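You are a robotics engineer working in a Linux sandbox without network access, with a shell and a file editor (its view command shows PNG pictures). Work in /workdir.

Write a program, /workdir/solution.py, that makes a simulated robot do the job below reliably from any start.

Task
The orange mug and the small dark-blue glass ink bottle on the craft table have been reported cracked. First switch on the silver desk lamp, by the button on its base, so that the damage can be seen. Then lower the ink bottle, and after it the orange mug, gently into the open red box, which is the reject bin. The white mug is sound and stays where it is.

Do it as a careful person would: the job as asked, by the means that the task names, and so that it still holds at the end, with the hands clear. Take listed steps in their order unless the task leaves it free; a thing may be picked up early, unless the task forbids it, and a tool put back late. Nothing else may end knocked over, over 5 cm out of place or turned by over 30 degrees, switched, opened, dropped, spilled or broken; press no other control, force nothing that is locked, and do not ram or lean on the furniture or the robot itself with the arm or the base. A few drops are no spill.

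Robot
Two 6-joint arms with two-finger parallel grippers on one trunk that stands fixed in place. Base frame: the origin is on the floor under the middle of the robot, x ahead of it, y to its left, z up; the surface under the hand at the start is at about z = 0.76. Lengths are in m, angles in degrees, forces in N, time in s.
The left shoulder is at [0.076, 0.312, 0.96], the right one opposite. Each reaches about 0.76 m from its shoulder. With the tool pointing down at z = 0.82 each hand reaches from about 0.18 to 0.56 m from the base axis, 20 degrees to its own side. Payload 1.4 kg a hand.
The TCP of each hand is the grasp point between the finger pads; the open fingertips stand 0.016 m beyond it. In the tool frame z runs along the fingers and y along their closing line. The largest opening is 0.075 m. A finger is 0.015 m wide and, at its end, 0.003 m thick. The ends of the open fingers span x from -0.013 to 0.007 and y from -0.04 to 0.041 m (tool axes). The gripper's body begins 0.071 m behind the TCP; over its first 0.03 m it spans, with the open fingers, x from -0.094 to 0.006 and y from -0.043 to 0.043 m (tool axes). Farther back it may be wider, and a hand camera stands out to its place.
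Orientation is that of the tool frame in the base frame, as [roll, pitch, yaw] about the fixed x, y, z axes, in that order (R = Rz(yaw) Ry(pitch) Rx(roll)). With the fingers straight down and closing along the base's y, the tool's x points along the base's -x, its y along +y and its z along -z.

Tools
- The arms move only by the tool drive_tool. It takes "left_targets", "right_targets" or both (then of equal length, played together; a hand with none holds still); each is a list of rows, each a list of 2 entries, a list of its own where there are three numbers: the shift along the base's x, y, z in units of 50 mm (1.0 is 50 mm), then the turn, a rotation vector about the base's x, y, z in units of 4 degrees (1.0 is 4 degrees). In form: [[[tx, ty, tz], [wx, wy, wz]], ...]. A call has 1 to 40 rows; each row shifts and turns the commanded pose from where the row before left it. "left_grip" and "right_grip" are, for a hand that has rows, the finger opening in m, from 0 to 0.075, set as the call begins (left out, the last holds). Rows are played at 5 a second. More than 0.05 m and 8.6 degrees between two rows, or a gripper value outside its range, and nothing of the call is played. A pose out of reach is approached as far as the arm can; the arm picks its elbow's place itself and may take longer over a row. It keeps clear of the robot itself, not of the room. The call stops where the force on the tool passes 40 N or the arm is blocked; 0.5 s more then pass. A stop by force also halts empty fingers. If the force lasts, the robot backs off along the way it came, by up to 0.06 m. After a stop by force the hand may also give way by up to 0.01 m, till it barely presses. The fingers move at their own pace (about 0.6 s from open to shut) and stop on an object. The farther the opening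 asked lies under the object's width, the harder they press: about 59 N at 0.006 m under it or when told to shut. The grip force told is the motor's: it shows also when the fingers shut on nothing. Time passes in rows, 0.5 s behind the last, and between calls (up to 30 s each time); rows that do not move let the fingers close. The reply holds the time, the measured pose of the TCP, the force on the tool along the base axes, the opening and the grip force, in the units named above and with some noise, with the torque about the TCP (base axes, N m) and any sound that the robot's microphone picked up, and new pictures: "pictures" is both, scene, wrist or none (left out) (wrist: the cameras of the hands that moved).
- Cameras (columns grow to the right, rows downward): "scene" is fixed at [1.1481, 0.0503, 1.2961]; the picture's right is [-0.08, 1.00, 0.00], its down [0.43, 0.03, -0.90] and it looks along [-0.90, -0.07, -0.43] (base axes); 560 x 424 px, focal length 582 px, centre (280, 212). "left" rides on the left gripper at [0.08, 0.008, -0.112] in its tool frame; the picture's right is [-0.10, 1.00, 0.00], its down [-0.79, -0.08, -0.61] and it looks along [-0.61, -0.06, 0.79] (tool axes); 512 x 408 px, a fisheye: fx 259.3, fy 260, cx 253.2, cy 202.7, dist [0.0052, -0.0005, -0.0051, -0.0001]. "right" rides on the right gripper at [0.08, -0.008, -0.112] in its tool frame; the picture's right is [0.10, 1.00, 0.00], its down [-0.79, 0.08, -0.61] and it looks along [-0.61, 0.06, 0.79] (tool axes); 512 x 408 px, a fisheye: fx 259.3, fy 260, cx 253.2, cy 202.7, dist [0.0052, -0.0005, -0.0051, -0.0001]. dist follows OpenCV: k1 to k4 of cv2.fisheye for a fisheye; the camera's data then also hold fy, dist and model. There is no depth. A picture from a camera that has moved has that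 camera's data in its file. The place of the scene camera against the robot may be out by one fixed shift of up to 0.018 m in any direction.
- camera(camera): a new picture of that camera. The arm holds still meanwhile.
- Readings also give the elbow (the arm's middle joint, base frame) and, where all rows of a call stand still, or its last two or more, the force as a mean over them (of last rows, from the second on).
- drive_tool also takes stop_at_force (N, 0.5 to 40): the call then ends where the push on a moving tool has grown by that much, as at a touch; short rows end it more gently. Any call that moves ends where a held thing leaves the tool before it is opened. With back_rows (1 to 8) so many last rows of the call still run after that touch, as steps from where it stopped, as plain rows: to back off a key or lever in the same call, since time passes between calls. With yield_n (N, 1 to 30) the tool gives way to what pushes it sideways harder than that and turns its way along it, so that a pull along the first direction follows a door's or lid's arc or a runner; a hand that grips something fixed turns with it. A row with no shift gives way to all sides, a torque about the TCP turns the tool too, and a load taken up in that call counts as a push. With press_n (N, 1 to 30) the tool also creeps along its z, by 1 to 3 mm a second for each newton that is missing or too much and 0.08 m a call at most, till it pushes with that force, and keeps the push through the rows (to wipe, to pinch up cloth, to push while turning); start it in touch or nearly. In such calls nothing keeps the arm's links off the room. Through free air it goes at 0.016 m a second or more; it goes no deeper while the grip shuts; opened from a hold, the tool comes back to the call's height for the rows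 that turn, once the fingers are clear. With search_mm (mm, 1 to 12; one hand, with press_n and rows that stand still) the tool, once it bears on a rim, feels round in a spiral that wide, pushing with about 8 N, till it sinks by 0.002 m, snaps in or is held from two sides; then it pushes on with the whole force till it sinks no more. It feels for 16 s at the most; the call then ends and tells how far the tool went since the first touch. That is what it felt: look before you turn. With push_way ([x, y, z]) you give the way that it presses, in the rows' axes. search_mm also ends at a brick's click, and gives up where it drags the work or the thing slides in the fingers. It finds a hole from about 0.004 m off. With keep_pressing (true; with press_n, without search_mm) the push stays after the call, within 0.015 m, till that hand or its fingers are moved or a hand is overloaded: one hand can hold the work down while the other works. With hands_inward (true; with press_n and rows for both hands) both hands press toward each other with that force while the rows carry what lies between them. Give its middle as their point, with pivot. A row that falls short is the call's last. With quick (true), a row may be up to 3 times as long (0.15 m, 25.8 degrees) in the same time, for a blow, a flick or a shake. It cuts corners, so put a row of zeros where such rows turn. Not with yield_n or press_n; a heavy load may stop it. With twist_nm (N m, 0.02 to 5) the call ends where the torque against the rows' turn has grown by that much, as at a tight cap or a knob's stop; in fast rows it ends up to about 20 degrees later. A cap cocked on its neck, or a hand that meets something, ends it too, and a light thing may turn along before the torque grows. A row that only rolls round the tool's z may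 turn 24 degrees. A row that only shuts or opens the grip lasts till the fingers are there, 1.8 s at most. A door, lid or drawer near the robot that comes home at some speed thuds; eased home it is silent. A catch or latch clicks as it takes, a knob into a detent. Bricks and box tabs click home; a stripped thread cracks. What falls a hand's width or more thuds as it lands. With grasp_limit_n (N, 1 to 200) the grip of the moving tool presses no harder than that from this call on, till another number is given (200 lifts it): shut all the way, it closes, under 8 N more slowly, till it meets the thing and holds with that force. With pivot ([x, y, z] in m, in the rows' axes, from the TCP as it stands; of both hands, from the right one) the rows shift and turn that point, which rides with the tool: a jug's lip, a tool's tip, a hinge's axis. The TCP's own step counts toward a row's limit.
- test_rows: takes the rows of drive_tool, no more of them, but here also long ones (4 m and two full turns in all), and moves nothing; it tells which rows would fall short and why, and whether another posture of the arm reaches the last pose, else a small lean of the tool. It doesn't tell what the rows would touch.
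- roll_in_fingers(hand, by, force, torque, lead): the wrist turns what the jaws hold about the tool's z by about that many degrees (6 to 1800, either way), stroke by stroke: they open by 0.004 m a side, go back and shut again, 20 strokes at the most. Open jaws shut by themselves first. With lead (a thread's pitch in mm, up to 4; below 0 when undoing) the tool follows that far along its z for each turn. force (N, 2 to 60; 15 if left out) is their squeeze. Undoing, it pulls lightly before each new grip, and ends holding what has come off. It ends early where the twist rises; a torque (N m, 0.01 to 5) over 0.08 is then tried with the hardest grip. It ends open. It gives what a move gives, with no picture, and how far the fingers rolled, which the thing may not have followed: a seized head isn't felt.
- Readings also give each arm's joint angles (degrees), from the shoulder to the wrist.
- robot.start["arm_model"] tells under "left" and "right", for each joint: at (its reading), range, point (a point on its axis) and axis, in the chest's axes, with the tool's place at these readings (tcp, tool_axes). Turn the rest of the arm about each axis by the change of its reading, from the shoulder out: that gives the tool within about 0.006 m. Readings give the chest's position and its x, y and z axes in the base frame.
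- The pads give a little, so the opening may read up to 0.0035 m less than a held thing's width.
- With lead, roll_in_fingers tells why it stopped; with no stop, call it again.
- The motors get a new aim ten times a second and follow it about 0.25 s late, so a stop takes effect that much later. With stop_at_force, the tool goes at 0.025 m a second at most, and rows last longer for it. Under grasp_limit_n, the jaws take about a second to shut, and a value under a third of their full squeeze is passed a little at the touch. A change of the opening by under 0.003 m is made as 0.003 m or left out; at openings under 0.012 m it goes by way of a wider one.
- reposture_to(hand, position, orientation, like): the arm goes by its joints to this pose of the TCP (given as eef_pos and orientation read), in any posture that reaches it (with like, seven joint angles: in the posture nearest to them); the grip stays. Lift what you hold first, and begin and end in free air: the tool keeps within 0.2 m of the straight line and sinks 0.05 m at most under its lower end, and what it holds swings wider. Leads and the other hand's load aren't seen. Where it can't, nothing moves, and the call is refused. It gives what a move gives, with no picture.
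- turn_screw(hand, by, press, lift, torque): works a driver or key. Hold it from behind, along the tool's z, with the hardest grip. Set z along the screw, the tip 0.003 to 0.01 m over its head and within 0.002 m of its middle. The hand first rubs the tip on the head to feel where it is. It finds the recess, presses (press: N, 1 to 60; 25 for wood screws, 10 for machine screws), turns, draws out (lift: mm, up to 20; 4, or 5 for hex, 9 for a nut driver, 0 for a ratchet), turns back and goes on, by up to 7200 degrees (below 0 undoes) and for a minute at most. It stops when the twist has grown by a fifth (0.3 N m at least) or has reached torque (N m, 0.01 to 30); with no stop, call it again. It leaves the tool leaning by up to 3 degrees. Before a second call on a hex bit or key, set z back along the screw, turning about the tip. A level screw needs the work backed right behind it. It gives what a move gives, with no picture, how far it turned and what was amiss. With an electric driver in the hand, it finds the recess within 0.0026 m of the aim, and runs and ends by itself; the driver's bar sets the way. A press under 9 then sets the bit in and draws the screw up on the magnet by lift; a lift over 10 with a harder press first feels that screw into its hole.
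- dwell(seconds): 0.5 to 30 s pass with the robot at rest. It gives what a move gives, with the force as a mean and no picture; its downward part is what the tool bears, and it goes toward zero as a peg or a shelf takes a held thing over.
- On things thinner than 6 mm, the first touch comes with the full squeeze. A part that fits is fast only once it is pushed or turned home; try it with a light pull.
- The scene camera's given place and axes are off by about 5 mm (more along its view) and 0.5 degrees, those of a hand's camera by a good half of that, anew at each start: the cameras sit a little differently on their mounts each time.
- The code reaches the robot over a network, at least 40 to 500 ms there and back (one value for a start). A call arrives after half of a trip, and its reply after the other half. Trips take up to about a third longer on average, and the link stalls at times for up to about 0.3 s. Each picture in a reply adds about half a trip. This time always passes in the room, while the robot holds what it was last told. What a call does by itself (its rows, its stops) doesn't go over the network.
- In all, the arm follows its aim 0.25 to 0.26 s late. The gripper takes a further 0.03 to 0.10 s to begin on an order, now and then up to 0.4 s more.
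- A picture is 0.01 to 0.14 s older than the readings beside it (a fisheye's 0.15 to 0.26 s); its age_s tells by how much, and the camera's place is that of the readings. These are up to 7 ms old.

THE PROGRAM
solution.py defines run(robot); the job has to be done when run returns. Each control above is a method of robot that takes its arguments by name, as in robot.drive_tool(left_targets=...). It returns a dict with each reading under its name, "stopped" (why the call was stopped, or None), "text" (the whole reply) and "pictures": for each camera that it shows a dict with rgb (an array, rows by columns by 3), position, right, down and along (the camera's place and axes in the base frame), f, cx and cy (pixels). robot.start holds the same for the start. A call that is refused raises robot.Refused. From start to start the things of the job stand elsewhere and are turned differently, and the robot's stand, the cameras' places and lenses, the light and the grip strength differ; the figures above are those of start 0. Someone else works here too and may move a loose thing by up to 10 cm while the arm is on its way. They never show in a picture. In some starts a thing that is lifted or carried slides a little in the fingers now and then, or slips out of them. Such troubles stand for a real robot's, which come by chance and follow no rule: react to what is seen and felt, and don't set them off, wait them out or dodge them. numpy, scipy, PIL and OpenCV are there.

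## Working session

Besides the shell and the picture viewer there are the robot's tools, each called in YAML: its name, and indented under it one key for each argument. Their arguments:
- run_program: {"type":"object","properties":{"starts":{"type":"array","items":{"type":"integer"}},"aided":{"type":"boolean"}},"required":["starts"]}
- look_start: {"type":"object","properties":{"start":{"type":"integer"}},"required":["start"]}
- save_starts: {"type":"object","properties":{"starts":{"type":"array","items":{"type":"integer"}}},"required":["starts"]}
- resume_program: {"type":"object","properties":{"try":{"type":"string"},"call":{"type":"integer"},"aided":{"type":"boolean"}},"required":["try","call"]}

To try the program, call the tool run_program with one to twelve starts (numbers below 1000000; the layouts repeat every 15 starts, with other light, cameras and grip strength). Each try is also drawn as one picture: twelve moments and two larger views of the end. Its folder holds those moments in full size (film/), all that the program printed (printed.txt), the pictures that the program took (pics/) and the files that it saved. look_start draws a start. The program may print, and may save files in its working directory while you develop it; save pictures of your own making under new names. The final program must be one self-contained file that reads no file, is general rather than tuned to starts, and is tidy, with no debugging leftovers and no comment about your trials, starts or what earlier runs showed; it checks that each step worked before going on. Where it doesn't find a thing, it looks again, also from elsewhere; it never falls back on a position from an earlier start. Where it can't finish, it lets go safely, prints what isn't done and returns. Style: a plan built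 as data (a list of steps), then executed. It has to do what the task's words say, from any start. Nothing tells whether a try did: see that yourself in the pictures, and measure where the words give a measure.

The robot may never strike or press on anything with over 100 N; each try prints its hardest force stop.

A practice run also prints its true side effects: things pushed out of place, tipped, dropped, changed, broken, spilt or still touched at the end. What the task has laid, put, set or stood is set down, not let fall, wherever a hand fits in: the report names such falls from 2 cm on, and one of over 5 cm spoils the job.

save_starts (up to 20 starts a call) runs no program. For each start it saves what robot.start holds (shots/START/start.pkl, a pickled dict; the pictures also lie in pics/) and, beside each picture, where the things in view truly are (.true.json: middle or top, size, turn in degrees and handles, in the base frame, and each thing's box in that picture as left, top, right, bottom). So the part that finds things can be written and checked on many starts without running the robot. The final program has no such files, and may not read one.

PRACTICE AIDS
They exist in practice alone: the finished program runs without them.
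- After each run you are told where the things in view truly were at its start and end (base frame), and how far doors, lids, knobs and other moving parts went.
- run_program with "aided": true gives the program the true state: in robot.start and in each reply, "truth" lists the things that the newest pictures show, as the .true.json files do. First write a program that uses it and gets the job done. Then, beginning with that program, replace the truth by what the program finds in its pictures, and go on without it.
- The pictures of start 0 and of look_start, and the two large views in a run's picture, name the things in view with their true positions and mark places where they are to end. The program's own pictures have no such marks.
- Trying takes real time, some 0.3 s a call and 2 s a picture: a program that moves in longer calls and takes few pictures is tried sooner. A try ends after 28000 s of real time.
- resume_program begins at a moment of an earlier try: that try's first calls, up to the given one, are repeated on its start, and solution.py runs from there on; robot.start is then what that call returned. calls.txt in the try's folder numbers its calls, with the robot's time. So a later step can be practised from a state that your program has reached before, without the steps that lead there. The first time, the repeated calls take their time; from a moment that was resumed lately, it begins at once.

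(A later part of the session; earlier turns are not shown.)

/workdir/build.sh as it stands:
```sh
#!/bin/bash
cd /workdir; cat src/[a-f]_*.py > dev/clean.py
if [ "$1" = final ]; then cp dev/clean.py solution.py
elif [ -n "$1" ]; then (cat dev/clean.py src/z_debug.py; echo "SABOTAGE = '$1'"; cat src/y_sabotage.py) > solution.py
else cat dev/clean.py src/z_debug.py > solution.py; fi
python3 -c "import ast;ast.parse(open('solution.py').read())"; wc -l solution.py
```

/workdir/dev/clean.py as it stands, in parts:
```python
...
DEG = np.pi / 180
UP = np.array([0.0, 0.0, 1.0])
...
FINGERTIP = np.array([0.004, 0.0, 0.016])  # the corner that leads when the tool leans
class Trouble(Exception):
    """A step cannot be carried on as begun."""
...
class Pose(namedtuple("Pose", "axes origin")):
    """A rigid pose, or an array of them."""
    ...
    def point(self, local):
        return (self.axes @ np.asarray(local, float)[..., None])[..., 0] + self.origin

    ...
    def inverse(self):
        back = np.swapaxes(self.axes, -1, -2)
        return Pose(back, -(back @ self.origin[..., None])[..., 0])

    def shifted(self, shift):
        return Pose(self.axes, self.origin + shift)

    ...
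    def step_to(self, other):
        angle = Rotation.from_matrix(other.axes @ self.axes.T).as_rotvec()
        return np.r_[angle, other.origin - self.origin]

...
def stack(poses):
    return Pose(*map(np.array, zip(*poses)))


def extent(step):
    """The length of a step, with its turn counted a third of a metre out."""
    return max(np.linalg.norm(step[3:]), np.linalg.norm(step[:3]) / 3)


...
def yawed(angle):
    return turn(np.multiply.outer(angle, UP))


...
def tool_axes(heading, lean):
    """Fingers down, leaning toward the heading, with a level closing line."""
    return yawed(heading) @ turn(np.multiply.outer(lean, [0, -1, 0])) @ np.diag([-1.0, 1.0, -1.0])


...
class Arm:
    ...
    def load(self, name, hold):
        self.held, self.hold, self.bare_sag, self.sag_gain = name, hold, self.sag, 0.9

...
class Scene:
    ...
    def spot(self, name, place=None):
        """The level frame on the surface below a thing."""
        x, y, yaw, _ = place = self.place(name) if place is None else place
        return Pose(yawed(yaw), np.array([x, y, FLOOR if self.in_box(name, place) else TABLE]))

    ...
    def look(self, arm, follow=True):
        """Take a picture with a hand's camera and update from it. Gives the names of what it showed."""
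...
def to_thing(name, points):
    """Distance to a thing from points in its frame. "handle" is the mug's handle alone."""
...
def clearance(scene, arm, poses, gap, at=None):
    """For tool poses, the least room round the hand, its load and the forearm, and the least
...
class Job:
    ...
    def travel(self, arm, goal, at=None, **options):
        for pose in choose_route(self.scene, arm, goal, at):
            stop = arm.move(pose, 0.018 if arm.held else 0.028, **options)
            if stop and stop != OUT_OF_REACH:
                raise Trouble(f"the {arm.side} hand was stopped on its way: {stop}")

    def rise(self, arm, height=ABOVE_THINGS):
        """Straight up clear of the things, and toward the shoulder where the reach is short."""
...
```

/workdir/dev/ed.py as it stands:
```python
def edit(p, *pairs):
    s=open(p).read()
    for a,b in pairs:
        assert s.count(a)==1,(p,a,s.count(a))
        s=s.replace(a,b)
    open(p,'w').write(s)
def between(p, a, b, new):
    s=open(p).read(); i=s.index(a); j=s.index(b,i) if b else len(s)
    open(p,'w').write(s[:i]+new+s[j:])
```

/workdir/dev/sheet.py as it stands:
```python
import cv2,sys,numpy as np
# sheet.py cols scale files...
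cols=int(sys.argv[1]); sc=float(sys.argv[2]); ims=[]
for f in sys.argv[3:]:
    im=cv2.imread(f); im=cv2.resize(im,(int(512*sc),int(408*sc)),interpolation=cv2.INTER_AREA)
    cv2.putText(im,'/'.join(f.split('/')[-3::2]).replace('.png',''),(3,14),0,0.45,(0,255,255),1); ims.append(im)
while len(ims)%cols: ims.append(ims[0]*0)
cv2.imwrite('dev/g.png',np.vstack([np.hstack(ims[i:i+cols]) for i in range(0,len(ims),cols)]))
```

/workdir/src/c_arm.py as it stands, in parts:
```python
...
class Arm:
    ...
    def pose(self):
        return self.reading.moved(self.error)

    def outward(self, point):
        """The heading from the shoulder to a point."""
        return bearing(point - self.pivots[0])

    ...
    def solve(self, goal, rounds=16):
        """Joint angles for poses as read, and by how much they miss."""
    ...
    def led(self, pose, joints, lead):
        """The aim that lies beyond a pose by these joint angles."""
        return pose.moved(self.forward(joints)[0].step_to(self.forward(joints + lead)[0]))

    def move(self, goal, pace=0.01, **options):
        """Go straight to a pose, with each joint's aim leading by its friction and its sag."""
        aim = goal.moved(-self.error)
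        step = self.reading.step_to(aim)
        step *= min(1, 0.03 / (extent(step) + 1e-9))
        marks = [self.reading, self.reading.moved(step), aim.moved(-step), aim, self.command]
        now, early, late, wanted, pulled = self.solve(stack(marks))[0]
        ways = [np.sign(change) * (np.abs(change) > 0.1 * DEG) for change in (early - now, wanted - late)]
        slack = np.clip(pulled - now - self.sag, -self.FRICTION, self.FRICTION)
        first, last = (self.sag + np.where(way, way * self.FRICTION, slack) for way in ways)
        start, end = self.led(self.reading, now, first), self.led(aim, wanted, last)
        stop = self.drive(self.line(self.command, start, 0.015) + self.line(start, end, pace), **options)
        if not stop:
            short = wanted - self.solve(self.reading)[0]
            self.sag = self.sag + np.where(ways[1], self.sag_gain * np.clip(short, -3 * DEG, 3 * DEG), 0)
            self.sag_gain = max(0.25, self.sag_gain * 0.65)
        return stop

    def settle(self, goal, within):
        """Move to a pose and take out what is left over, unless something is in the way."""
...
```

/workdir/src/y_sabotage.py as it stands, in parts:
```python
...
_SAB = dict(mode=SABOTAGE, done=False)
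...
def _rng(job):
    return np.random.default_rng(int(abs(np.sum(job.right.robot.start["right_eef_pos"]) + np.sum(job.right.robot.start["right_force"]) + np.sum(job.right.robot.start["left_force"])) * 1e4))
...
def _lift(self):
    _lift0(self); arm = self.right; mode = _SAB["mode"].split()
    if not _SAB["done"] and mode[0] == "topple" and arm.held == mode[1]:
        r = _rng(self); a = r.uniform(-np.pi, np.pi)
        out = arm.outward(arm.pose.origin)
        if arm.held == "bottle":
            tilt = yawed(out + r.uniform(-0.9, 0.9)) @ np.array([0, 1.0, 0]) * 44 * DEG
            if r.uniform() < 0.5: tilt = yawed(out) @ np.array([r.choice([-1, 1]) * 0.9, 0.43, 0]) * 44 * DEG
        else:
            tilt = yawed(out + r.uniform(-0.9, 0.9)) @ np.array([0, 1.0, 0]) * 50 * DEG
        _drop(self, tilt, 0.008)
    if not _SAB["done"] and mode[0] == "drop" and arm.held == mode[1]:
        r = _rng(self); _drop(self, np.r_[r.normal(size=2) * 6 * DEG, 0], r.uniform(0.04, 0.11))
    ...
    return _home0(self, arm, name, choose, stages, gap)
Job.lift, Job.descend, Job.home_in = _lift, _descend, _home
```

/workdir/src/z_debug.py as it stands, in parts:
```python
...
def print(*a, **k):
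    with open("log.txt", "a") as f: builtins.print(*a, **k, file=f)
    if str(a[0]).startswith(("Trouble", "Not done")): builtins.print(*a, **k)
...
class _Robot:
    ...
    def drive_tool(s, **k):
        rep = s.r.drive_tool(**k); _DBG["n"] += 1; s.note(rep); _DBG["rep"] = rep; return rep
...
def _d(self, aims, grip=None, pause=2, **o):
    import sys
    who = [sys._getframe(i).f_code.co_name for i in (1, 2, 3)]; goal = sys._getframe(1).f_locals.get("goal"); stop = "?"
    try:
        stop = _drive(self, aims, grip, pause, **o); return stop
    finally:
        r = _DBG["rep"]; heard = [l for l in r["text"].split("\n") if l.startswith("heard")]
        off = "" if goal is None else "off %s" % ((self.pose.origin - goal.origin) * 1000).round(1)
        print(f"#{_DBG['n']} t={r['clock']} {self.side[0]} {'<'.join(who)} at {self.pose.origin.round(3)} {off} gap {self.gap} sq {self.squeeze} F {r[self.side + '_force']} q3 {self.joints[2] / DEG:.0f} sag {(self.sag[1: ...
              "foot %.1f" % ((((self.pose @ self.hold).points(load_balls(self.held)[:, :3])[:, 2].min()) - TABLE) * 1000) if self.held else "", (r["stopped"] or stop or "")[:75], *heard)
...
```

```bash
cd /workdir; sed -n '/SABOT/,$p' runs/016_start303/log.txt | sed -E 's/sag \[[^]]*\]//' | cut -c1-210 | head -70
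```

```text
SABOTAGE drop bottle tilt [-28.  34.   0.] height 0.008
#37 t=62.7 r move<_drop<_lift at [0.374 0.063 0.898] off [6.5 9.  2. ] gap 0.0503 sq 18.9 F [-4.8, -5.2, -2.2] q3 31  foot 102.6 
#38 t=71.4 r move<_drop<_lift at [0.35  0.039 0.801] off [-17.4 -15.2 -13.7] gap 0.0503 sq 19.5 F [-3.3, -3.1, 0.2] q3 56  foot 1.8 
#39 t=72.9 r _drop<_lift<take at [0.35  0.039 0.803] off [-17.8 -14.7 -93.2] gap 0.0652 sq 0.0 F [-5.0, -5.1, -0.3] q3 55   
#40 t=77.7 r move<_drop<_lift at [0.335 0.026 0.848] off [-14.8 -13.4 -24.5] gap 0.0652 sq 0.1 F [0.8, 0.1, -2.0] q3 106   
#42 t=83.6 r report_slip<drive<_d at [0.335 0.026 0.852]  gap 0.0 sq 21.4 F [0.7, 0.8, -0.3] q3 106   
#42 t=83.6 r _drop<_lift<take at [0.335 0.026 0.852] off [-32.8 -27.3 -44.2] gap 0.0 sq 21.4 F [0.7, 0.8, -0.3] q3 106   ?
Trouble (lower the ink bottle into the red box): the bottle slipped out of the fingers
#43 t=88.3 r move<rise<look_from at [0.325 0.012 0.903] off [ -9.7 -14.   -7.1] gap 0.0 sq 21.2 F [0.5, -1.3, -3.3] q3 138   
#44 t=94.4 r move<travel<look_from at [ 0.222 -0.202  1.042] off [ -8.5 -11.6  -7.6] gap 0.0745 sq 0.0 F [-0.9, 0.4, -2.2] q3 119   
#45   LOOK r err [-5.8 -1.8  1.9] [ 9. -5.  6.] box(3,2,-0) mug(3,3,-1) TRULYMOVED bottle [-25. -20.] 4deg 0.2s
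#46 t=99.4 r move<travel<look_from at [ 0.324 -0.096  1.017] off [ -6.1 -16.2 -12.9] gap 0.0745 sq 0.2 F [-2.4, -1.8, -1.9] q3 122   
#47   LOOK r err [-5.8 -1.6  1. ] [ 5. -5.  1.] bottle(3,2,0) box(3,2,0) mug(3,3,-1) 0.3s
      plan [0.345 0.038 0.793] heading 52 lean 10 room 38 0.0s
      plan [0.345 0.038 0.793] heading 52 lean 10 room 44 0.0s
      plan [0.345 0.038 0.793] heading 52 lean 10 room 38 0.0s
#48 t=105.7 r move<travel<home_in at [ 0.314 -0.008  0.886] off [ -5.3 -15.2 -12.1] gap 0.0745 sq 0.1 F [-2.2, -2.9, -0.2] q3 127   
#49   LOOK r err [-5.6 -2.5  1.3] [ 7. -4. -4.] bottle(2,2,-0) box(3,2,0) mug(3,3,-1) 0.5s
      plan [0.344 0.037 0.793] heading 52 lean 10 room 38 0.0s
#50 t=112.8 r move<settle<home_in at [0.342 0.019 0.838] off [ -2.5 -18.6 -15.4] gap 0.0745 sq 0.0 F [-3.4, -1.9, -0.1] q3 121   
#51   LOOK r err [-5.4 -2.6  1.3] [ 7. -4. -5.] bottle(3,1,0) box(3,2,0) mug(3,2,-1) 0.5s
      plan [0.344 0.037 0.793] heading 52 lean 10 room 38 0.0s
#52 t=118.2 r move<descend<_descend at [0.341 0.012 0.795] off [ -2.2 -16.  -20. ] gap 0.0745 sq 0.2 F [-3.2, -1.7, 1.5] q3 138   
#53 t=125.8 r move<descend<_descend at [0.34  0.021 0.778] off [ -4.8 -16.  -14.8] gap 0.0745 sq 0.0 F [-1.9, -2.9, 1.3] q3 120   
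#54 t=131.1 r move<settle<take at [0.339 0.025 0.778] off [ -5.8 -12.5 -15.2] gap 0.0745 sq 0.0 F [-2.0, -2.4, 1.7] q3 119   
#55   LOOK r err [-5.2 -2.7  1.3] [ 2. -3. -5.] bottle(-7,2,0) TRULYMOVED bottle [10. -1.] -4deg 0.6s
Trouble (lower the ink bottle into the red box): the bottle has moved
#56 t=137.7 r move<rise<look_from at [0.327 0.018 0.891] off [ -6.3  -7.5 -18.6] gap 0.0745 sq 0.1 F [0.3, -0.3, -2.6] q3 133   
#57 t=141.0 r move<rise<look_from at [0.328 0.013 0.887] off [  0.7  -4.9 -22.7] gap 0.0745 sq 0.0 F [-0.2, -1.2, -2.7] q3 151   
#58 t=142.9 r move<rise<look_from at [0.337 0.019 0.879] off [  8.7   6.4 -31.3] gap 0.0745 sq 0.0 F [2.5, -0.7, 5.0] q3 156   hand out of reach
#59 t=145.3 r move<rise<look_from at [0.352 0.036 0.876] off [ 15.2  17.4 -33.6] gap 0.0745 sq 0.0 F [0.1, -0.1, -2.9] q3 148   
#60 t=150.0 r move<travel<look_from at [ 0.227 -0.186  1.054] off [-3.4  4.2  4.4] gap 0.0745 sq 0.1 F [-1.8, 0.0, -3.3] q3 96   hand out of reach
#61   LOOK r err [-5.7 -1.7  2.9] [-9.  4. -2.] bottle(-7,3,-0) box(-6,8,3) TRULYMOVED box [12. -7.] -4deg 0.3s
      plan [0.344 0.038 0.793] heading 52 lean 10 room 38 0.0s
      plan [0.344 0.038 0.793] heading 52 lean 10 room 44 0.0s
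      plan [0.344 0.038 0.793] heading 52 lean 10 room 38 0.0s
#62 t=151.5 r move<travel<home_in at [ 0.215 -0.178  1.058] off [-103.5 -186.   159.9] gap 0.0745 sq 0.0 F [-2.2, -0.2, -1.8] q3 96   hand out of reach
#63   LOOK r err [-5.8 -1.5  3.1] [-9.  5.  0.] bottle(-8,4,-0) box(-6,7,1) 0.3s
      plan [0.344 0.039 0.793] heading 52 lean 10 room 39 0.0s
#64 t=152.9 r move<travel<home_in at [ 0.215 -0.177  1.059] off [-128.4 -216.2  206.2] gap 0.0745 sq 0.0 F [-2.4, -0.7, -2.3] q3 96   hand out of reach
#65   LOOK r err [-5.7 -1.4  3.3] [-8.  4.  2.] bottle(-8,5,-0) box(-6,7,1) 0.3s
      plan [0.344 0.04  0.793] heading 52 lean 10 room 39 0.0s
#66 t=154.4 r move<descend<_descend at [ 0.216 -0.177  1.06 ] off [-13.9 -24.   29.3] gap 0.0745 sq 0.1 F [-1.5, 0.4, -1.1] q3 96   hand out of reach
Trouble (lower the ink bottle into the red box): something is in the way of the right hand
#67 t=155.2 r move<travel<look_from at [ 0.216 -0.177  1.06 ] off [-13.7  13.    9.7] gap 0.0745 sq 0.1 F [-2.1, 0.3, -1.7] q3 96   hand out of reach
#68   LOOK r err [-5.6 -1.4  3.4] [-8.  3.  2.] bottle(-8,6,0) box(-6,6,0) 0.3s
      plan [0.344 0.041 0.793] heading 52 lean 10 room 39 0.0s
      plan [0.344 0.041 0.793] heading 52 lean 10 room 45 0.0s
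      plan [0.344 0.041 0.793] heading 52 lean 10 room 39 0.0s
#69 t=157.0 r move<travel<home_in at [ 0.217 -0.177  1.06 ] off [-101.7 -187.   161.5] gap 0.0745 sq 0.0 F [-1.7, 0.4, -1.2] q3 96   hand out of reach
#70   LOOK r err [-5.5 -1.4  3.5] [-8.  2.  2.] bottle(-8,6,-0) box(-6,6,0) 0.3s
      plan [0.344 0.041 0.793] heading 52 lean 10 room 39 0.0s
#71 t=158.3 r move<travel<home_in at [ 0.217 -0.177  1.06 ] off [-127.4 -217.5  206.4] gap 0.0745 sq 0.1 F [-2.6, 0.2, -2.8] q3 96   hand out of reach
#72   LOOK r err [-5.3 -1.7  3. ] [-9.  1.  2.] bottle(-5,6,0) box(-5,5,-0) mug(-1,5,-1) 0.3s
      plan [0.347 0.04  0.793] heading 52 lean 10 room 33 0.0s
#73 t=160.0 r move<descend<_descend at [ 0.216 -0.176  1.057] off [-14.3 -22.8  27.2] gap 0.0745 sq 0.0 F [-2.9, 0.6, -2.3] q3 96   hand out of reach
Trouble (lower the ink bottle into the red box): something is in the way of the right hand
#74 t=160.9 r move<travel<look_from at [ 0.216 -0.176  1.057] off [-13.5  13.5   6.6] gap 0.0745 sq 0.0 F [-1.1, -0.4, -2.2] q3 96   hand out of reach
#75   LOOK r err [-5.2 -1.6  3. ] [-8.  1.  1.] bottle(-4,6,-0) box(-5,4,-1) mug(-2,5,-1) 0.4s
      plan [0.347 0.041 0.793] heading 52 lean 10 room 32 0.0s
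      plan [0.347 0.041 0.793] heading 52 lean 10 room 38 0.0s
      plan [0.347 0.041 0.793] heading 52 lean 10 room 32 0.0s
#76 t=162.5 r move<travel<home_in at [ 0.217 -0.176  1.056] off [-104.6 -185.7  157.9] gap 0.0745 sq 0.0 F [-3.8, -0.2, -1.9] q3 96   hand out of reach
#77   LOOK r err [-5.1 -1.5  3. ] [-8.  1.  2.] bottle(-4,6,-0) box(-5,4,-1) mug(-2,5,-1) 0.3s
      plan [0.348 0.041 0.793] heading 52 lean 10 room 32 0.0s
#78 t=163.9 r move<travel<home_in at [ 0.217 -0.176  1.057] off [-130.4 -216.3  203.3] gap 0.0745 sq 0.1 F [-1.8, 0.9, -0.5] q3 96   hand out of reach
#79   LOOK r err [-5.  -1.4  3. ] [-7.  0.  2.] bottle(-4,6,-0) box(-5,4,-1) mug(-2,5,-1) 0.3s
      plan [0.348 0.041 0.793] heading 52 lean 10 room 32 0.0s
#80 t=165.4 r move<descend<_descend at [ 0.218 -0.176  1.056] off [-14.2 -23.5  28.5] gap 0.0745 sq 0.0 F [0.2, -1.0, -0.3] q3 96   hand out of reach
Trouble (lower the ink bottle into the red box): something is in the way of the right hand
```

```bash
cd /workdir; sed -n 36,46p runs/016_start303/calls.txt | cut -c1-260; python3 - <<'E'
import pickle,numpy as np
for k in (34,36,45,47,49,51,55,61):
    try: d=pickle.load(open(f'runs/016_start303/look{k:03d}.pkl','rb'))
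    except Exception as e: continue
    print(k,(d['arm']['joints']*57.3).round(0),(d['arm']['sag']*57.3).round(1))
print((d['arm']['limits']*57.3).round())
E
python3 dev/sheet.py 4 0.7 runs/016_start303/film/*.png | tail -1; ls runs/016_start303/film | head -20
```

```text
36 56.3 s drive_tool
37 62.7 s drive_tool
38 71.4 s drive_tool
39 72.9 s drive_tool
40 77.7 s drive_tool
41 82.4 s drive_tool
42 83.6 s drive_tool
43 88.3 s drive_tool
44 94.4 s drive_tool
45 94.5 s camera
46 99.4 s drive_tool
34 [48. 50. 74. 43. 85.  1.] [-0.   0.2 -0.1  0.1 -0.  -0. ]
45 [ 54. -36. 119.  72. 123.  46.] [-0.8  1.7 -1.6  1.6 -0.8 -0.8]
47 [ 51. -17. 122.  31. 120.  28.] [-1.5  2.4 -2.4  2.3 -1.5 -0.9]
49 [ 50.   6. 127.   7.  90.   1.] [-1.7  3.2 -3.1  3.1 -2.3 -1.4]
51 [ 49.  19. 121.   1.  88.   1.] [-1.7  3.9 -3.9  3.8 -3.  -1.7]
55 [ 49.  31. 119.  -3.  85.   1.] [-1.7  6.2 -6.1  6.1 -4.5 -2.7]
61 [ 27. -11.  96.  88.  85.  22.] [-1.7  5.4 -6.9  6.8 -4.5 -2.7]
[[-148.  -88.   24.  -88.    2. -118.]
 [ 173.  118.  175.   88.  178.  118.]]
00_0s.png
01_11s.png
02_21s.png
03_41s.png
04_52s.png
05_71s.png
06_84s.png
07_99s.png
08_113s.png
09_145s.png
10_163s.png
11_176s.png
```

View /workdir/runs/016_start303/film.png

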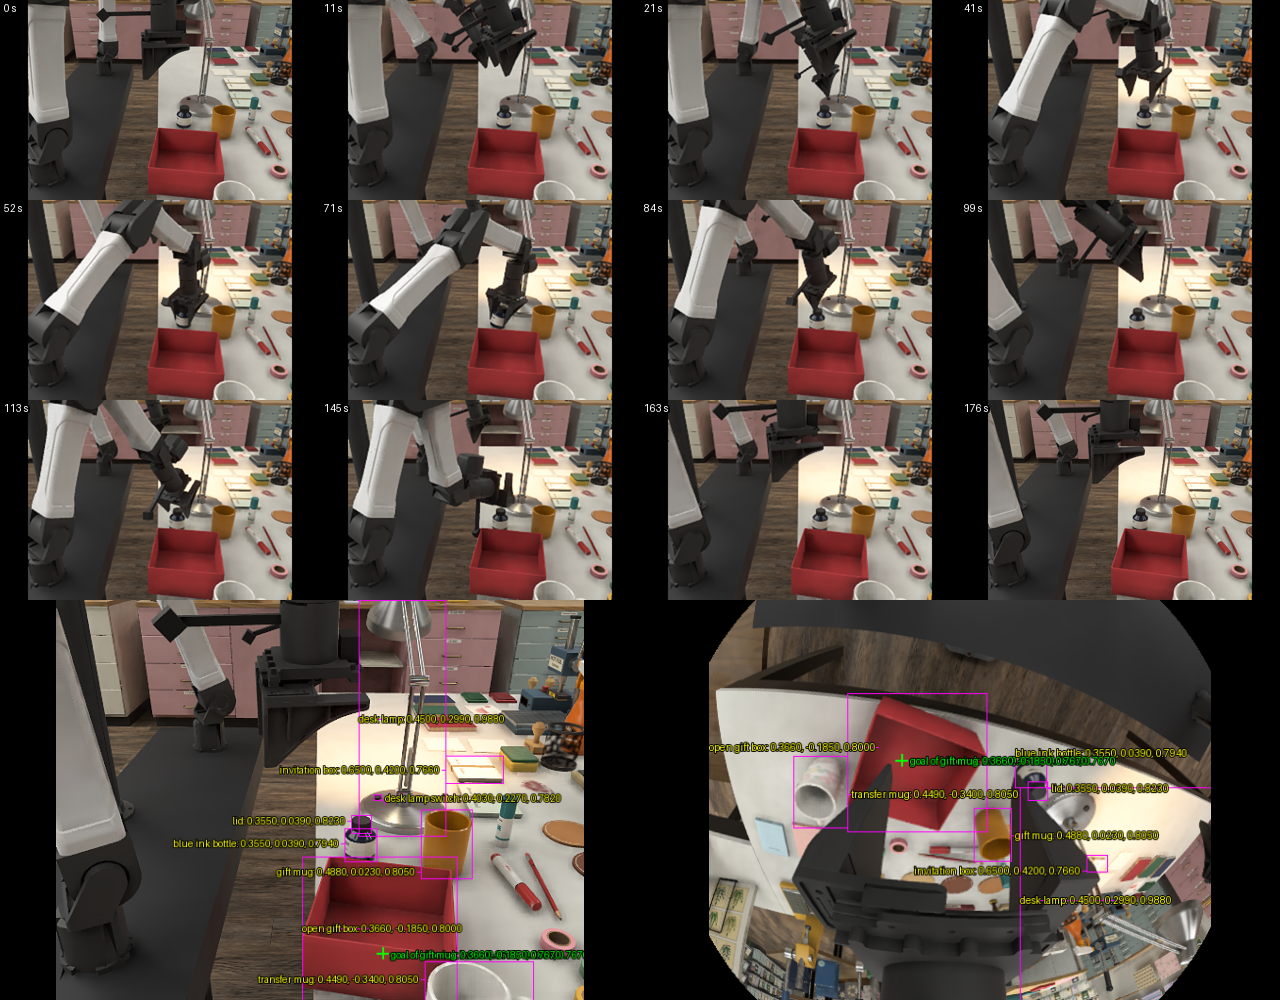

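```bash
cd /workdir; cat > solution.py <<'E'
import numpy as np
def run(robot):
    def show(tag, r):
        print(tag, r["stopped"], r["clock"], r["right_eef_pos"], r["right_orientation"], r["right_joint angles"])
        print("   TEXT:", " | ".join(l for l in r["text"].split("\n") if not l.startswith(("left_", "right_", "chest", "truth", "clock")))[:600])
    show("start", robot.start)
    show("tilt", robot.drive_tool(right_targets=[[[0,0,0],[-28/4/14,34/4/14,0]]]*14+[[[0,0,0],[0,0,0]]]*2))
    show("still", robot.drive_tool(right_targets=[[[0,0,0],[0,0,0]]]*4))
    show("tilt more", robot.drive_tool(right_targets=[[[0,0,0],[-28/4/14,34/4/14,0]]]*7+[[[0,0,0],[0,0,0]]]*2))
    show("still", robot.drive_tool(right_targets=[[[0,0,0],[0,0,0]]]*4))
    show("back", robot.drive_tool(right_targets=[[[0,0,0],[28/4/14,-34/4/14,0]]]*21+[[[0,0,0],[0,0,0]]]*2))
E
```

```text
(no output)
```

resume_program:
  try: "016_start303"
  call: 36

```text
start 303: the program ran to its end; ended at 67 s after 5 calls; force stops 0; side effects: ink bottle is still touched; picture: runs/017_start303/film.png
truly, at the start (base frame, m): desk lamp switch middle [0.403, 0.227, 0.782], slid to -0.0 (shut 0.0, open 0.002); blue ink bottle middle [0.37, 0.06, 0.794], turned -90.0 degrees; open gift box middle [0.354, -0.178, 0.8], turned -7.0 degrees; gift mug middle [0.488, 0.023, 0.805], turned 89.0 degrees; lid middle [0.37, 0.06, 0.823], turned -90.0 degrees; desk lamp middle [0.45, 0.299, 0.988], turned 180.0 degrees; transfer mug middle [0.449, -0.34, 0.805], turned 0.0 degrees; marker pen middle [0.59, -0.04, 0.769], turned -82.0 degrees; roll of washi tape middle [0.6, -0.18, 0.767], turned -90.0 degrees
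truly, at the end (base frame, m): desk lamp switch middle [0.403, 0.227, 0.782], slid to -0.0 (shut 0.0, open 0.002); blue ink bottle middle [0.366, 0.051, 0.9], turned -73.0 degrees; open gift box middle [0.354, -0.178, 0.8], turned -7.0 degrees; gift mug middle [0.488, 0.023, 0.805], turned 89.0 degrees; lid middle [0.348, 0.036, 0.917], turned -73.0 degrees; desk lamp middle [0.45, 0.299, 0.988], turned 180.0 degrees; glue stick middle [0.61, 0.08, 0.808], turned -90.0 degrees; marker pen middle [0.59, -0.04, 0.769], turned -82.0 degrees; pencil middle [0.635, -0.04, 0.764], turned -95.0 degrees; roll of washi tape middle [0.6, -0.18, 0.767], turned -90.0 degrees; invitation box middle [0.635, 0.25, 0.766], turned -93.0 degrees; roll of washi tape middle [0.63, -0.23, 0.767], turned -90.0 degrees; transfer mug middle [0.449, -0.34, 0.805], turned 0.0 degrees; leather coaster middle [0.75, 0.12, 0.762], turned -90.0 degrees; leather coaster middle [0.755, 0.005, 0.762], turned -90.0 degrees; roll of washi tape middle [0.6, -0.28, 0.767], turned -90.0 degrees
truly, parts that move: desk lamp switch slides from 0 (shut) to 2 (open) mm: -0 at the start, -0 to 1.3 on the way, -0 at the end
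start None 56.3 [0.3589, 0.0564, 0.8976] [175.2, 10.7, -132.4] [48.3, 46.4, 0.0, 57.6, 65.3, 85.3, 0.6]
   TEXT: right joints allow a turn about the tool's z of: [120.0, -120.0]
tilt None 57.9 [0.3734, 0.0728, 0.9103] [174.4, 8.6, -132.4] [48.0, 60.6, 0.0, 28.5, 82.3, 84.4, 0.4]
   TEXT: right hand out of reach, approached as far as the arm can: row 4 (row 4: joint 4 at its end (1 is at the shoulder); short by 0.001 m and 3.0 degrees) | right joints allow a turn about the tool's z of: [120.0, -120.0]
still None 59.4 [0.3749, 0.0735, 0.9085] [174.3, 8.9, -132.5] [47.9, 61.0, 0.0, 28.2, 82.0, 84.4, 0.4]
   TEXT: right joints allow a turn about the tool's z of: [120.0, -120.0]
tilt more None 60.2 [0.3727, 0.0711, 0.9043] [174.3, 7.7, -132.5] [47.9, 61.3, 0.0, 28.6, 82.3, 84.4, 0.4]
   TEXT: right hand out of reach, approached as far as the arm can: row 1 (row 1: joint 4 at its end (1 is at the shoulder); short by 0.001 m and 3.0 degrees) | right joints allow a turn about the tool's z of: [120.0, -120.0]
still None 61.7 [0.3728, 0.0711, 0.9043] [174.3, 7.7, -132.5] [47.9, 61.3, 0.0, 28.6, 82.3, 84.4, 0.4]
   TEXT: right joints allow a turn about the tool's z of: [120.0, -120.0]
back None 66.9 [0.3575, 0.0529, 0.8994] [-168.2, 65.8, -120.8] [52.0, 13.9, 0.0, 135.5, -35.6, 95.2, -3.0]
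   TEXT: right joints allow a turn about the tool's z of: [120.0, -110.0]
```

```bash
cd /workdir; cat > solution.py <<'E'
import numpy as np
def run(robot):
    def show(tag, r):
        print(tag, r["stopped"], r["clock"], r["right_eef_pos"], r["right_orientation"], r["right_joint angles"])
        print("   TEXT:", " | ".join(l for l in r["text"].split("\n") if not l.startswith(("left_", "right_", "chest", "truth", "clock")))[:600])
    show("start", robot.start)
    show("still", robot.drive_tool(right_targets=[[[0,0,0],[0,0,0]]]*4))
E
```

```text
(no output)
```

resume_program:
  try: "016_start303"
  call: 37

```text
start 303: the program ran to its end; ended at 64 s after 1 calls; force stops 0; side effects: ink bottle is still touched; desk lamp is still touched; picture: runs/018_start303/film.png
truly, at the start (base frame, m): desk lamp switch middle [0.403, 0.227, 0.782], slid to -0.0 (shut 0.0, open 0.002); blue ink bottle middle [0.37, 0.06, 0.794], turned -90.0 degrees; open gift box middle [0.354, -0.178, 0.8], turned -7.0 degrees; gift mug middle [0.488, 0.023, 0.805], turned 89.0 degrees; lid middle [0.37, 0.06, 0.823], turned -90.0 degrees; desk lamp middle [0.45, 0.299, 0.988], turned 180.0 degrees; transfer mug middle [0.449, -0.34, 0.805], turned 0.0 degrees; marker pen middle [0.59, -0.04, 0.769], turned -82.0 degrees; roll of washi tape middle [0.6, -0.18, 0.767], turned -90.0 degrees
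truly, at the end (base frame, m): desk lamp switch middle [0.403, 0.227, 0.782], slid to -0.0 (shut 0.0, open 0.002); blue ink bottle middle [0.374, 0.066, 0.9], turned -89.0 degrees; open gift box middle [0.354, -0.178, 0.8], turned -7.0 degrees; gift mug middle [0.488, 0.023, 0.805], turned 89.0 degrees; lid middle [0.377, 0.067, 0.929], turned -89.0 degrees; desk lamp middle [0.45, 0.299, 0.988], turned -180.0 degrees; glue stick middle [0.61, 0.08, 0.808], turned -90.0 degrees; marker pen middle [0.59, -0.04, 0.769], turned -82.0 degrees; pencil middle [0.635, -0.04, 0.764], turned -95.0 degrees; invitation box middle [0.635, 0.25, 0.766], turned -93.0 degrees; roll of washi tape middle [0.6, -0.18, 0.767], turned -90.0 degrees; leather coaster middle [0.75, 0.12, 0.762], turned -90.0 degrees; roll of washi tape middle [0.63, -0.23, 0.767], turned -90.0 degrees; leather coaster middle [0.755, 0.005, 0.762], turned -90.0 degrees; transfer mug middle [0.449, -0.34, 0.805], turned 0.0 degrees; roll of washi tape middle [0.6, -0.28, 0.767], turned -90.0 degrees
truly, parts that move: desk lamp switch slides from 0 (shut) to 2 (open) mm: -0 at the start, -0 to -0 on the way, -0 at the end
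start None 62.2 [0.3638, 0.0631, 0.9002] [172.0, 5.0, -131.6] [47.4, 60.4, 0.0, 31.5, 83.2, 81.9, -1.0]
   TEXT: right joints allow a turn about the tool's z of: [120.0, -120.0] | the right forearm leant on something, up to 8 N
still None 63.7 [0.3638, 0.0631, 0.9002] [172.0, 5.0, -131.6] [47.4, 60.5, 0.0, 31.5, 83.2, 81.9, -1.0]
   TEXT: right joints allow a turn about the tool's z of: [120.0, -120.0]
```

```bash
cd /workdir; python3 - <<'E'
import sys; sys.path.insert(0,'dev')
from ed import *
edit('src/c_arm.py',("""        if not stop:
            short = wanted - self.solve(self.reading)[0]
            self.sag = self.sag + np.where(ways[1], self.sag_gain * np.clip(short, -3 * DEG, 3 * DEG), 0)
            self.sag_gain = max(0.25, self.sag_gain * 0.65)
        return stop
""","""        reached = self.solve(self.reading)[0]
        if not stop and extent(self.reading.step_to(aim)) > 0.03:  # at a joint's end rows fall short untold
            self.command = self.led(self.reading, reached, self.sag)
        elif not stop:
            self.sag = self.sag + np.where(ways[1], self.sag_gain * np.clip(wanted - reached, -3 * DEG, 3 * DEG), 0)
            self.sag_gain = max(0.25, self.sag_gain * 0.65)
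        return stop
"""))
edit('src/z_debug.py',("""heard = [l for l in r["text"].split("\\n") if l.startswith("heard")]""",
"""heard = [l[:120] for l in r["text"].split("\\n") if not l.startswith(("left_", "right_", "chest", "truth", "clock", "right joints allow", "left joints allow")) and l.strip()]"""),
("""off = "" if goal is None else "off %s" % ((self.pose.origin - goal.origin) * 1000).round(1)""",
"""off = "" if goal is None else "off %s %.1fdeg" % (((self.pose.origin - goal.origin) * 1000).round(1), np.linalg.norm(self.pose.step_to(goal)[:3]) / DEG)"""))
between('src/y_sabotage.py','    if not _SAB["done"] and mode[0] == "topple"','    if not _SAB["done"] and mode[0] == "drop"','')
edit('src/y_sabotage.py',("Job.lift, Job.descend, Job.home_in = _lift, _descend, _home","""def _take(self, name, _t=Job.take):
    mode = _SAB["mode"].split(); arm, scene = self.right, self.scene
    if not _SAB["done"] and mode[0] == "knock" and name == mode[1]:
        _SAB["done"] = True; r = _rng(self); foot = scene.spot(name).origin
        h, rad, far = {"bottle": (0.058, 0.016, 0.05), "mug": (0.078, 0.035, 0.06)}[name]
        for _ in range(200):
            a = r.uniform(-np.pi, np.pi); way = yawed(a)[:, 0]; axes = tool_axes(arm.outward(foot), 22 * DEG)
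            ps = [Pose(axes, foot + way * s + h * UP - axes @ FINGERTIP) for s in (-rad - 0.02, far - rad)]
            room = clearance(scene, arm, stack(ps), 0.0, name)[0].min()
            land = foot + way * (0.06 if name == "bottle" else 0.08) + 0.02 * UP
            free = min(to_thing(n if n != "lamp" else "lamp base", scene.pose(n).inverse().point(land)) for n in scene.known - {name})
            if room > 0.005 and free > 0.04 and land[0] > foot[0] - 0.03: break
        print(f"SABOTAGE knock {name} toward {a / DEG:.0f} room {room:.3f} free {free:.3f}")
        self.travel(arm, ps[0].shifted(0.07 * UP), grip=0.0); scene.look(arm)
        ps = [p.shifted(scene.spot(name).origin - foot) for p in ps]
        arm.move(ps[0]); arm.settle(ps[0], 0.003); arm.move(ps[1], 0.005); self.rise(arm)
        raise Trouble("knocked")
    _t(self, name)
Job.lift, Job.descend, Job.home_in, Job.take = _lift, _descend, _home, _take"""))
E
./build.sh "knock bottle"
```

```text
1525 solution.py
```

run_program:
  starts: [306,307,309,310,311,312]
  aided: true

```text
start 306: the program ran to its end; ended at 179 s after 99 calls; force stops 0; side effects: none; picture: runs/019_start306/film.png
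truly, at the start (base frame, m): desk lamp switch middle [0.453, 0.127, 0.782], slid to -0.0 (shut 0.0, open 0.002); blue ink bottle middle [0.42, -0.04, 0.794], turned -90.0 degrees; open gift box middle [0.482, -0.229, 0.8], turned 112.0 degrees; gift mug middle [0.559, -0.02, 0.805], turned 0.0 degrees; lid middle [0.42, -0.04, 0.823], turned -90.0 degrees; desk lamp middle [0.5, 0.199, 0.988], turned 180.0 degrees; transfer mug middle [0.499, -0.44, 0.805], turned 0.0 degrees
truly, at the end (base frame, m): desk lamp switch middle [0.453, 0.127, 0.782], slid to -0.0 (shut 0.0, open 0.002); blue ink bottle middle [0.439, -0.231, 0.798], turned -112.0 degrees; open gift box middle [0.482, -0.229, 0.8], turned 112.0 degrees; gift mug middle [0.514, -0.193, 0.809], turned -25.0 degrees; lid middle [0.439, -0.231, 0.827], turned -112.0 degrees; desk lamp middle [0.5, 0.199, 0.988], turned 180.0 degrees; transfer mug middle [0.499, -0.44, 0.805], turned 0.0 degrees
truly, parts that move: desk lamp switch slides from 0 (shut) to 2 (open) mm: -0 at the start, -0 to 1.1 on the way, -0 at the end
Trouble (lower the ink bottle into the red box): knocked

start 307: the program ran to its end; ended at 158 s after 90 calls; force stops 0; side effects: none; picture: runs/019_start307/film.png
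truly, at the start (base frame, m): desk lamp switch middle [0.503, 0.177, 0.782], slid to -0.0 (shut 0.0, open 0.002); blue ink bottle middle [0.47, 0.01, 0.794], turned -90.0 degrees; open gift box middle [0.466, -0.188, 0.8], turned -125.0 degrees; gift mug middle [0.609, 0.03, 0.805], turned 0.0 degrees; lid middle [0.47, 0.01, 0.823], turned -90.0 degrees; desk lamp middle [0.55, 0.249, 0.988], turned 180.0 degrees
truly, at the end (base frame, m): desk lamp switch middle [0.503, 0.177, 0.782], slid to -0.0 (shut 0.0, open 0.002); blue ink bottle middle [0.441, -0.213, 0.798], turned -75.0 degrees; open gift box middle [0.466, -0.188, 0.8], turned -125.0 degrees; gift mug middle [0.478, -0.143, 0.809], turned -14.0 degrees; lid middle [0.441, -0.213, 0.827], turned -75.0 degrees; desk lamp middle [0.55, 0.249, 0.988], turned 180.0 degrees; transfer mug middle [0.549, -0.39, 0.805], turned 0.0 degrees
truly, parts that move: desk lamp switch slides from 0 (shut) to 2 (open) mm: -0 at the start, -0 to 1 on the way, -0 at the end
Trouble (lower the ink bottle into the red box): knocked

start 309: the program ran to its end; ended at 213 s after 117 calls; force stops 0; side effects: none; picture: runs/019_start309/film.png
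truly, at the start (base frame, m): desk lamp switch middle [0.403, 0.177, 0.782], slid to -0.0 (shut 0.0, open 0.002); blue ink bottle middle [0.37, 0.01, 0.794], turned -90.0 degrees; open gift box middle [0.423, -0.184, 0.8], turned -21.0 degrees; gift mug middle [0.509, 0.03, 0.805], turned 0.0 degrees; lid middle [0.37, 0.01, 0.823], turned -90.0 degrees; desk lamp middle [0.45, 0.249, 0.988], turned 180.0 degrees; transfer mug middle [0.449, -0.39, 0.805], turned 0.0 degrees; marker pen middle [0.59, -0.09, 0.769], turned -82.0 degrees; glue stick middle [0.61, 0.03, 0.808], turned -90.0 degrees
truly, at the end (base frame, m): desk lamp switch middle [0.403, 0.177, 0.782], slid to -0.0 (shut 0.0, open 0.002); blue ink bottle middle [0.397, -0.185, 0.789], turned -97.0 degrees; open gift box middle [0.423, -0.184, 0.8], turned -21.0 degrees; gift mug middle [0.504, 0.03, 0.805], turned 8.0 degrees; glue stick middle [0.61, 0.03, 0.808], turned -90.0 degrees; marker pen middle [0.59, -0.09, 0.769], turned -82.0 degrees; desk lamp middle [0.45, 0.249, 0.988], turned -180.0 degrees; pencil middle [0.635, -0.09, 0.764], turned -95.0 degrees; lid middle [0.368, -0.18, 0.789], turned -97.0 degrees; invitation box middle [0.635, 0.2, 0.766], turned -93.0 degrees; roll of washi tape middle [0.6, -0.23, 0.767], turned -90.0 degrees; leather coaster middle [0.75, 0.07, 0.762], turned -90.0 degrees; leather coaster middle [0.755, -0.045, 0.762], turned -90.0 degrees; leather coaster middle [0.75, -0.16, 0.762], turned -90.0 degrees; roll of washi tape middle [0.63, -0.28, 0.767], turned -90.0 degrees; wax seal middle [0.85, 0.11, 0.806], turned -90.0 degrees
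truly, parts that move: desk lamp switch slides from 0 (shut) to 2 (open) mm: -0 at the start, -0 to 1.7 on the way, -0 at the end
Trouble (lower the ink bottle into the red box): knocked
Trouble (lower the orange mug into the red box): there is no room for the hand at the box
Trouble (lower the orange mug into the red box): there is no room for the hand at the box
Trouble (lower the orange mug into the red box): there is no room for the hand at the box
Trouble (lower the orange mug into the red box): there is no room for the hand at the box
Trouble (lower the orange mug into the red box): there is no room for the hand at the box
Trouble (lower the orange mug into the red box): there is no room for the hand at the box
Trouble (lower the orange mug into the red box): there is no room for the hand at the box
Not done: lower the orange mug into the red box; take the right hand clear

start 310: the program ran to its end; ended at 161 s after 91 calls; force stops 0; side effects: none; picture: runs/019_start310/film.png
truly, at the start (base frame, m): desk lamp switch middle [0.403, 0.227, 0.782], slid to -0.0 (shut 0.0, open 0.002); blue ink bottle middle [0.37, 0.06, 0.794], turned -90.0 degrees; open gift box middle [0.351, -0.155, 0.8], turned -10.0 degrees; gift mug middle [0.509, 0.08, 0.805], turned 0.0 degrees; lid middle [0.37, 0.06, 0.823], turned -90.0 degrees; desk lamp middle [0.45, 0.299, 0.988], turned 180.0 degrees; transfer mug middle [0.449, -0.34, 0.805], turned 0.0 degrees; glue stick middle [0.61, 0.08, 0.808], turned -90.0 degrees; marker pen middle [0.59, -0.04, 0.769], turned -82.0 degrees; roll of washi tape middle [0.6, -0.18, 0.767], turned -90.0 degrees; invitation box middle [0.635, 0.25, 0.766], turned -93.0 degrees
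truly, at the end (base frame, m): desk lamp switch middle [0.403, 0.227, 0.782], slid to -0.0 (shut 0.0, open 0.002); blue ink bottle middle [0.386, -0.167, 0.798], turned -136.0 degrees; open gift box middle [0.351, -0.155, 0.8], turned -10.0 degrees; gift mug middle [0.341, -0.143, 0.809], turned -66.0 degrees; desk lamp middle [0.45, 0.299, 0.988], turned 180.0 degrees; lid middle [0.386, -0.167, 0.827], turned -136.0 degrees; transfer mug middle [0.449, -0.34, 0.805], turned 0.0 degrees; invitation box middle [0.65, 0.42, 0.766], turned -91.0 degrees
truly, parts that move: desk lamp switch slides from 0 (shut) to 2 (open) mm: -0 at the start, -0 to 1.1 on the way, -0 at the end
Trouble (lower the ink bottle into the red box): knocked

start 311: the program ran to its end; ended at 187 s after 92 calls; force stops 0; side effects: ink bottle was dropped, not set down; picture: runs/019_start311/film.png
truly, at the start (base frame, m): desk lamp switch middle [0.403, 0.127, 0.782], slid to -0.0 (shut 0.0, open 0.002); blue ink bottle middle [0.37, -0.04, 0.794], turned -90.0 degrees; open gift box middle [0.438, -0.261, 0.8], turned 105.0 degrees; gift mug middle [0.489, -0.059, 0.805], turned -27.0 degrees; desk lamp middle [0.45, 0.199, 0.988], turned 180.0 degrees; lid middle [0.37, -0.04, 0.823], turned -90.0 degrees; transfer mug middle [0.449, -0.44, 0.805], turned 0.0 degrees; invitation box middle [0.635, 0.15, 0.766], turned -93.0 degrees; invitation box middle [0.65, 0.32, 0.766], turned -91.0 degrees; roll of washi tape middle [0.6, -0.28, 0.767], turned -90.0 degrees; marker pen middle [0.59, -0.14, 0.769], turned -82.0 degrees; glue stick middle [0.61, -0.02, 0.808], turned -90.0 degrees; roll of washi tape middle [0.6, -0.38, 0.767], turned -90.0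 degrees; roll of washi tape middle [0.63, -0.33, 0.767], turned -90.0 degrees; pulp coaster middle [0.62, 0.5, 0.761], turned -90.0 degrees; pencil middle [0.635, -0.14, 0.764], turned -95.0 degrees
truly, at the end (base frame, m): desk lamp switch middle [0.403, 0.127, 0.782], slid to -0.0 (shut 0.0, open 0.002); blue ink bottle middle [0.394, -0.122, 0.785], turned 1.0 degrees; open gift box middle [0.44, -0.267, 0.8], turned 105.0 degrees; gift mug middle [0.489, -0.059, 0.805], turned -27.0 degrees; lid middle [0.392, -0.151, 0.785], turned 1.0 degrees; marker pen middle [0.59, -0.14, 0.769], turned -82.0 degrees; glue stick middle [0.61, -0.02, 0.808], turned -90.0 degrees; pencil middle [0.635, -0.14, 0.764], turned -95.0 degrees; roll of washi tape middle [0.6, -0.28, 0.767], turned -90.0 degrees; desk lamp middle [0.45, 0.199, 0.988], turned 180.0 degrees; roll of washi tape middle [0.63, -0.33, 0.767], turned -90.0 degrees; transfer mug middle [0.449, -0.44, 0.805], turned 0.0 degrees; roll of washi tape middle [0.6, -0.38, 0.767], turned -90.0 degrees; leather coaster middle [0.755, -0.095, 0.762], turned -90.0 degrees; invitation box middle [0.635, 0.15, 0.766], turned -93.0 degrees; leather coaster middle [0.75, -0.21, 0.762], turned -90.0 degrees
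truly, parts that move: desk lamp switch slides from 0 (shut) to 2 (open) mm: -0 at the start, -0 to 1.4 on the way, -0 at the end
Trouble (lower the ink bottle into the red box): knocked
Trouble (lower the ink bottle into the red box): the bottle slipped out of the fingers
Trouble (lower the ink bottle into the red box): the bottle is not between the fingers
Trouble (lower the ink bottle into the red box): the bottle is not between the fingers
Trouble (lower the ink bottle into the red box): the bottle is not between the fingers
Trouble (lower the ink bottle into the red box): the bottle is not between the fingers
Trouble (lower the ink bottle into the red box): the bottle is not between the fingers
Not done: lower the ink bottle into the red box; lower the orange mug into the red box; take the right hand clear

start 312: the program ran to its end; ended at 151 s after 93 calls; force stops 0; side effects: none; picture: runs/019_start312/film.png
truly, at the start (base frame, m): desk lamp switch middle [0.453, 0.227, 0.782], slid to -0.0 (shut 0.0, open 0.002); blue ink bottle middle [0.42, 0.06, 0.794], turned -90.0 degrees; open gift box middle [0.439, -0.145, 0.8], turned 55.0 degrees; gift mug middle [0.525, 0.028, 0.805], turned -5.0 degrees; lid middle [0.42, 0.06, 0.823], turned -90.0 degrees; desk lamp middle [0.5, 0.299, 0.988], turned 180.0 degrees; transfer mug middle [0.499, -0.34, 0.805], turned 0.0 degrees
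truly, at the end (base frame, m): desk lamp switch middle [0.453, 0.227, 0.782], slid to -0.0 (shut 0.0, open 0.002); blue ink bottle middle [0.414, -0.169, 0.798], turned -143.0 degrees; open gift box middle [0.439, -0.145, 0.8], turned 55.0 degrees; gift mug middle [0.462, -0.109, 0.809], turned -18.0 degrees; lid middle [0.414, -0.169, 0.827], turned -143.0 degrees; desk lamp middle [0.5, 0.299, 0.988], turned -180.0 degrees; transfer mug middle [0.499, -0.34, 0.805], turned 0.0 degrees
truly, parts that move: desk lamp switch slides from 0 (shut) to 2 (open) mm: -0 at the start, -0 to 1.4 on the way, -0 at the end
Trouble (lower the ink bottle into the red box): knocked
```

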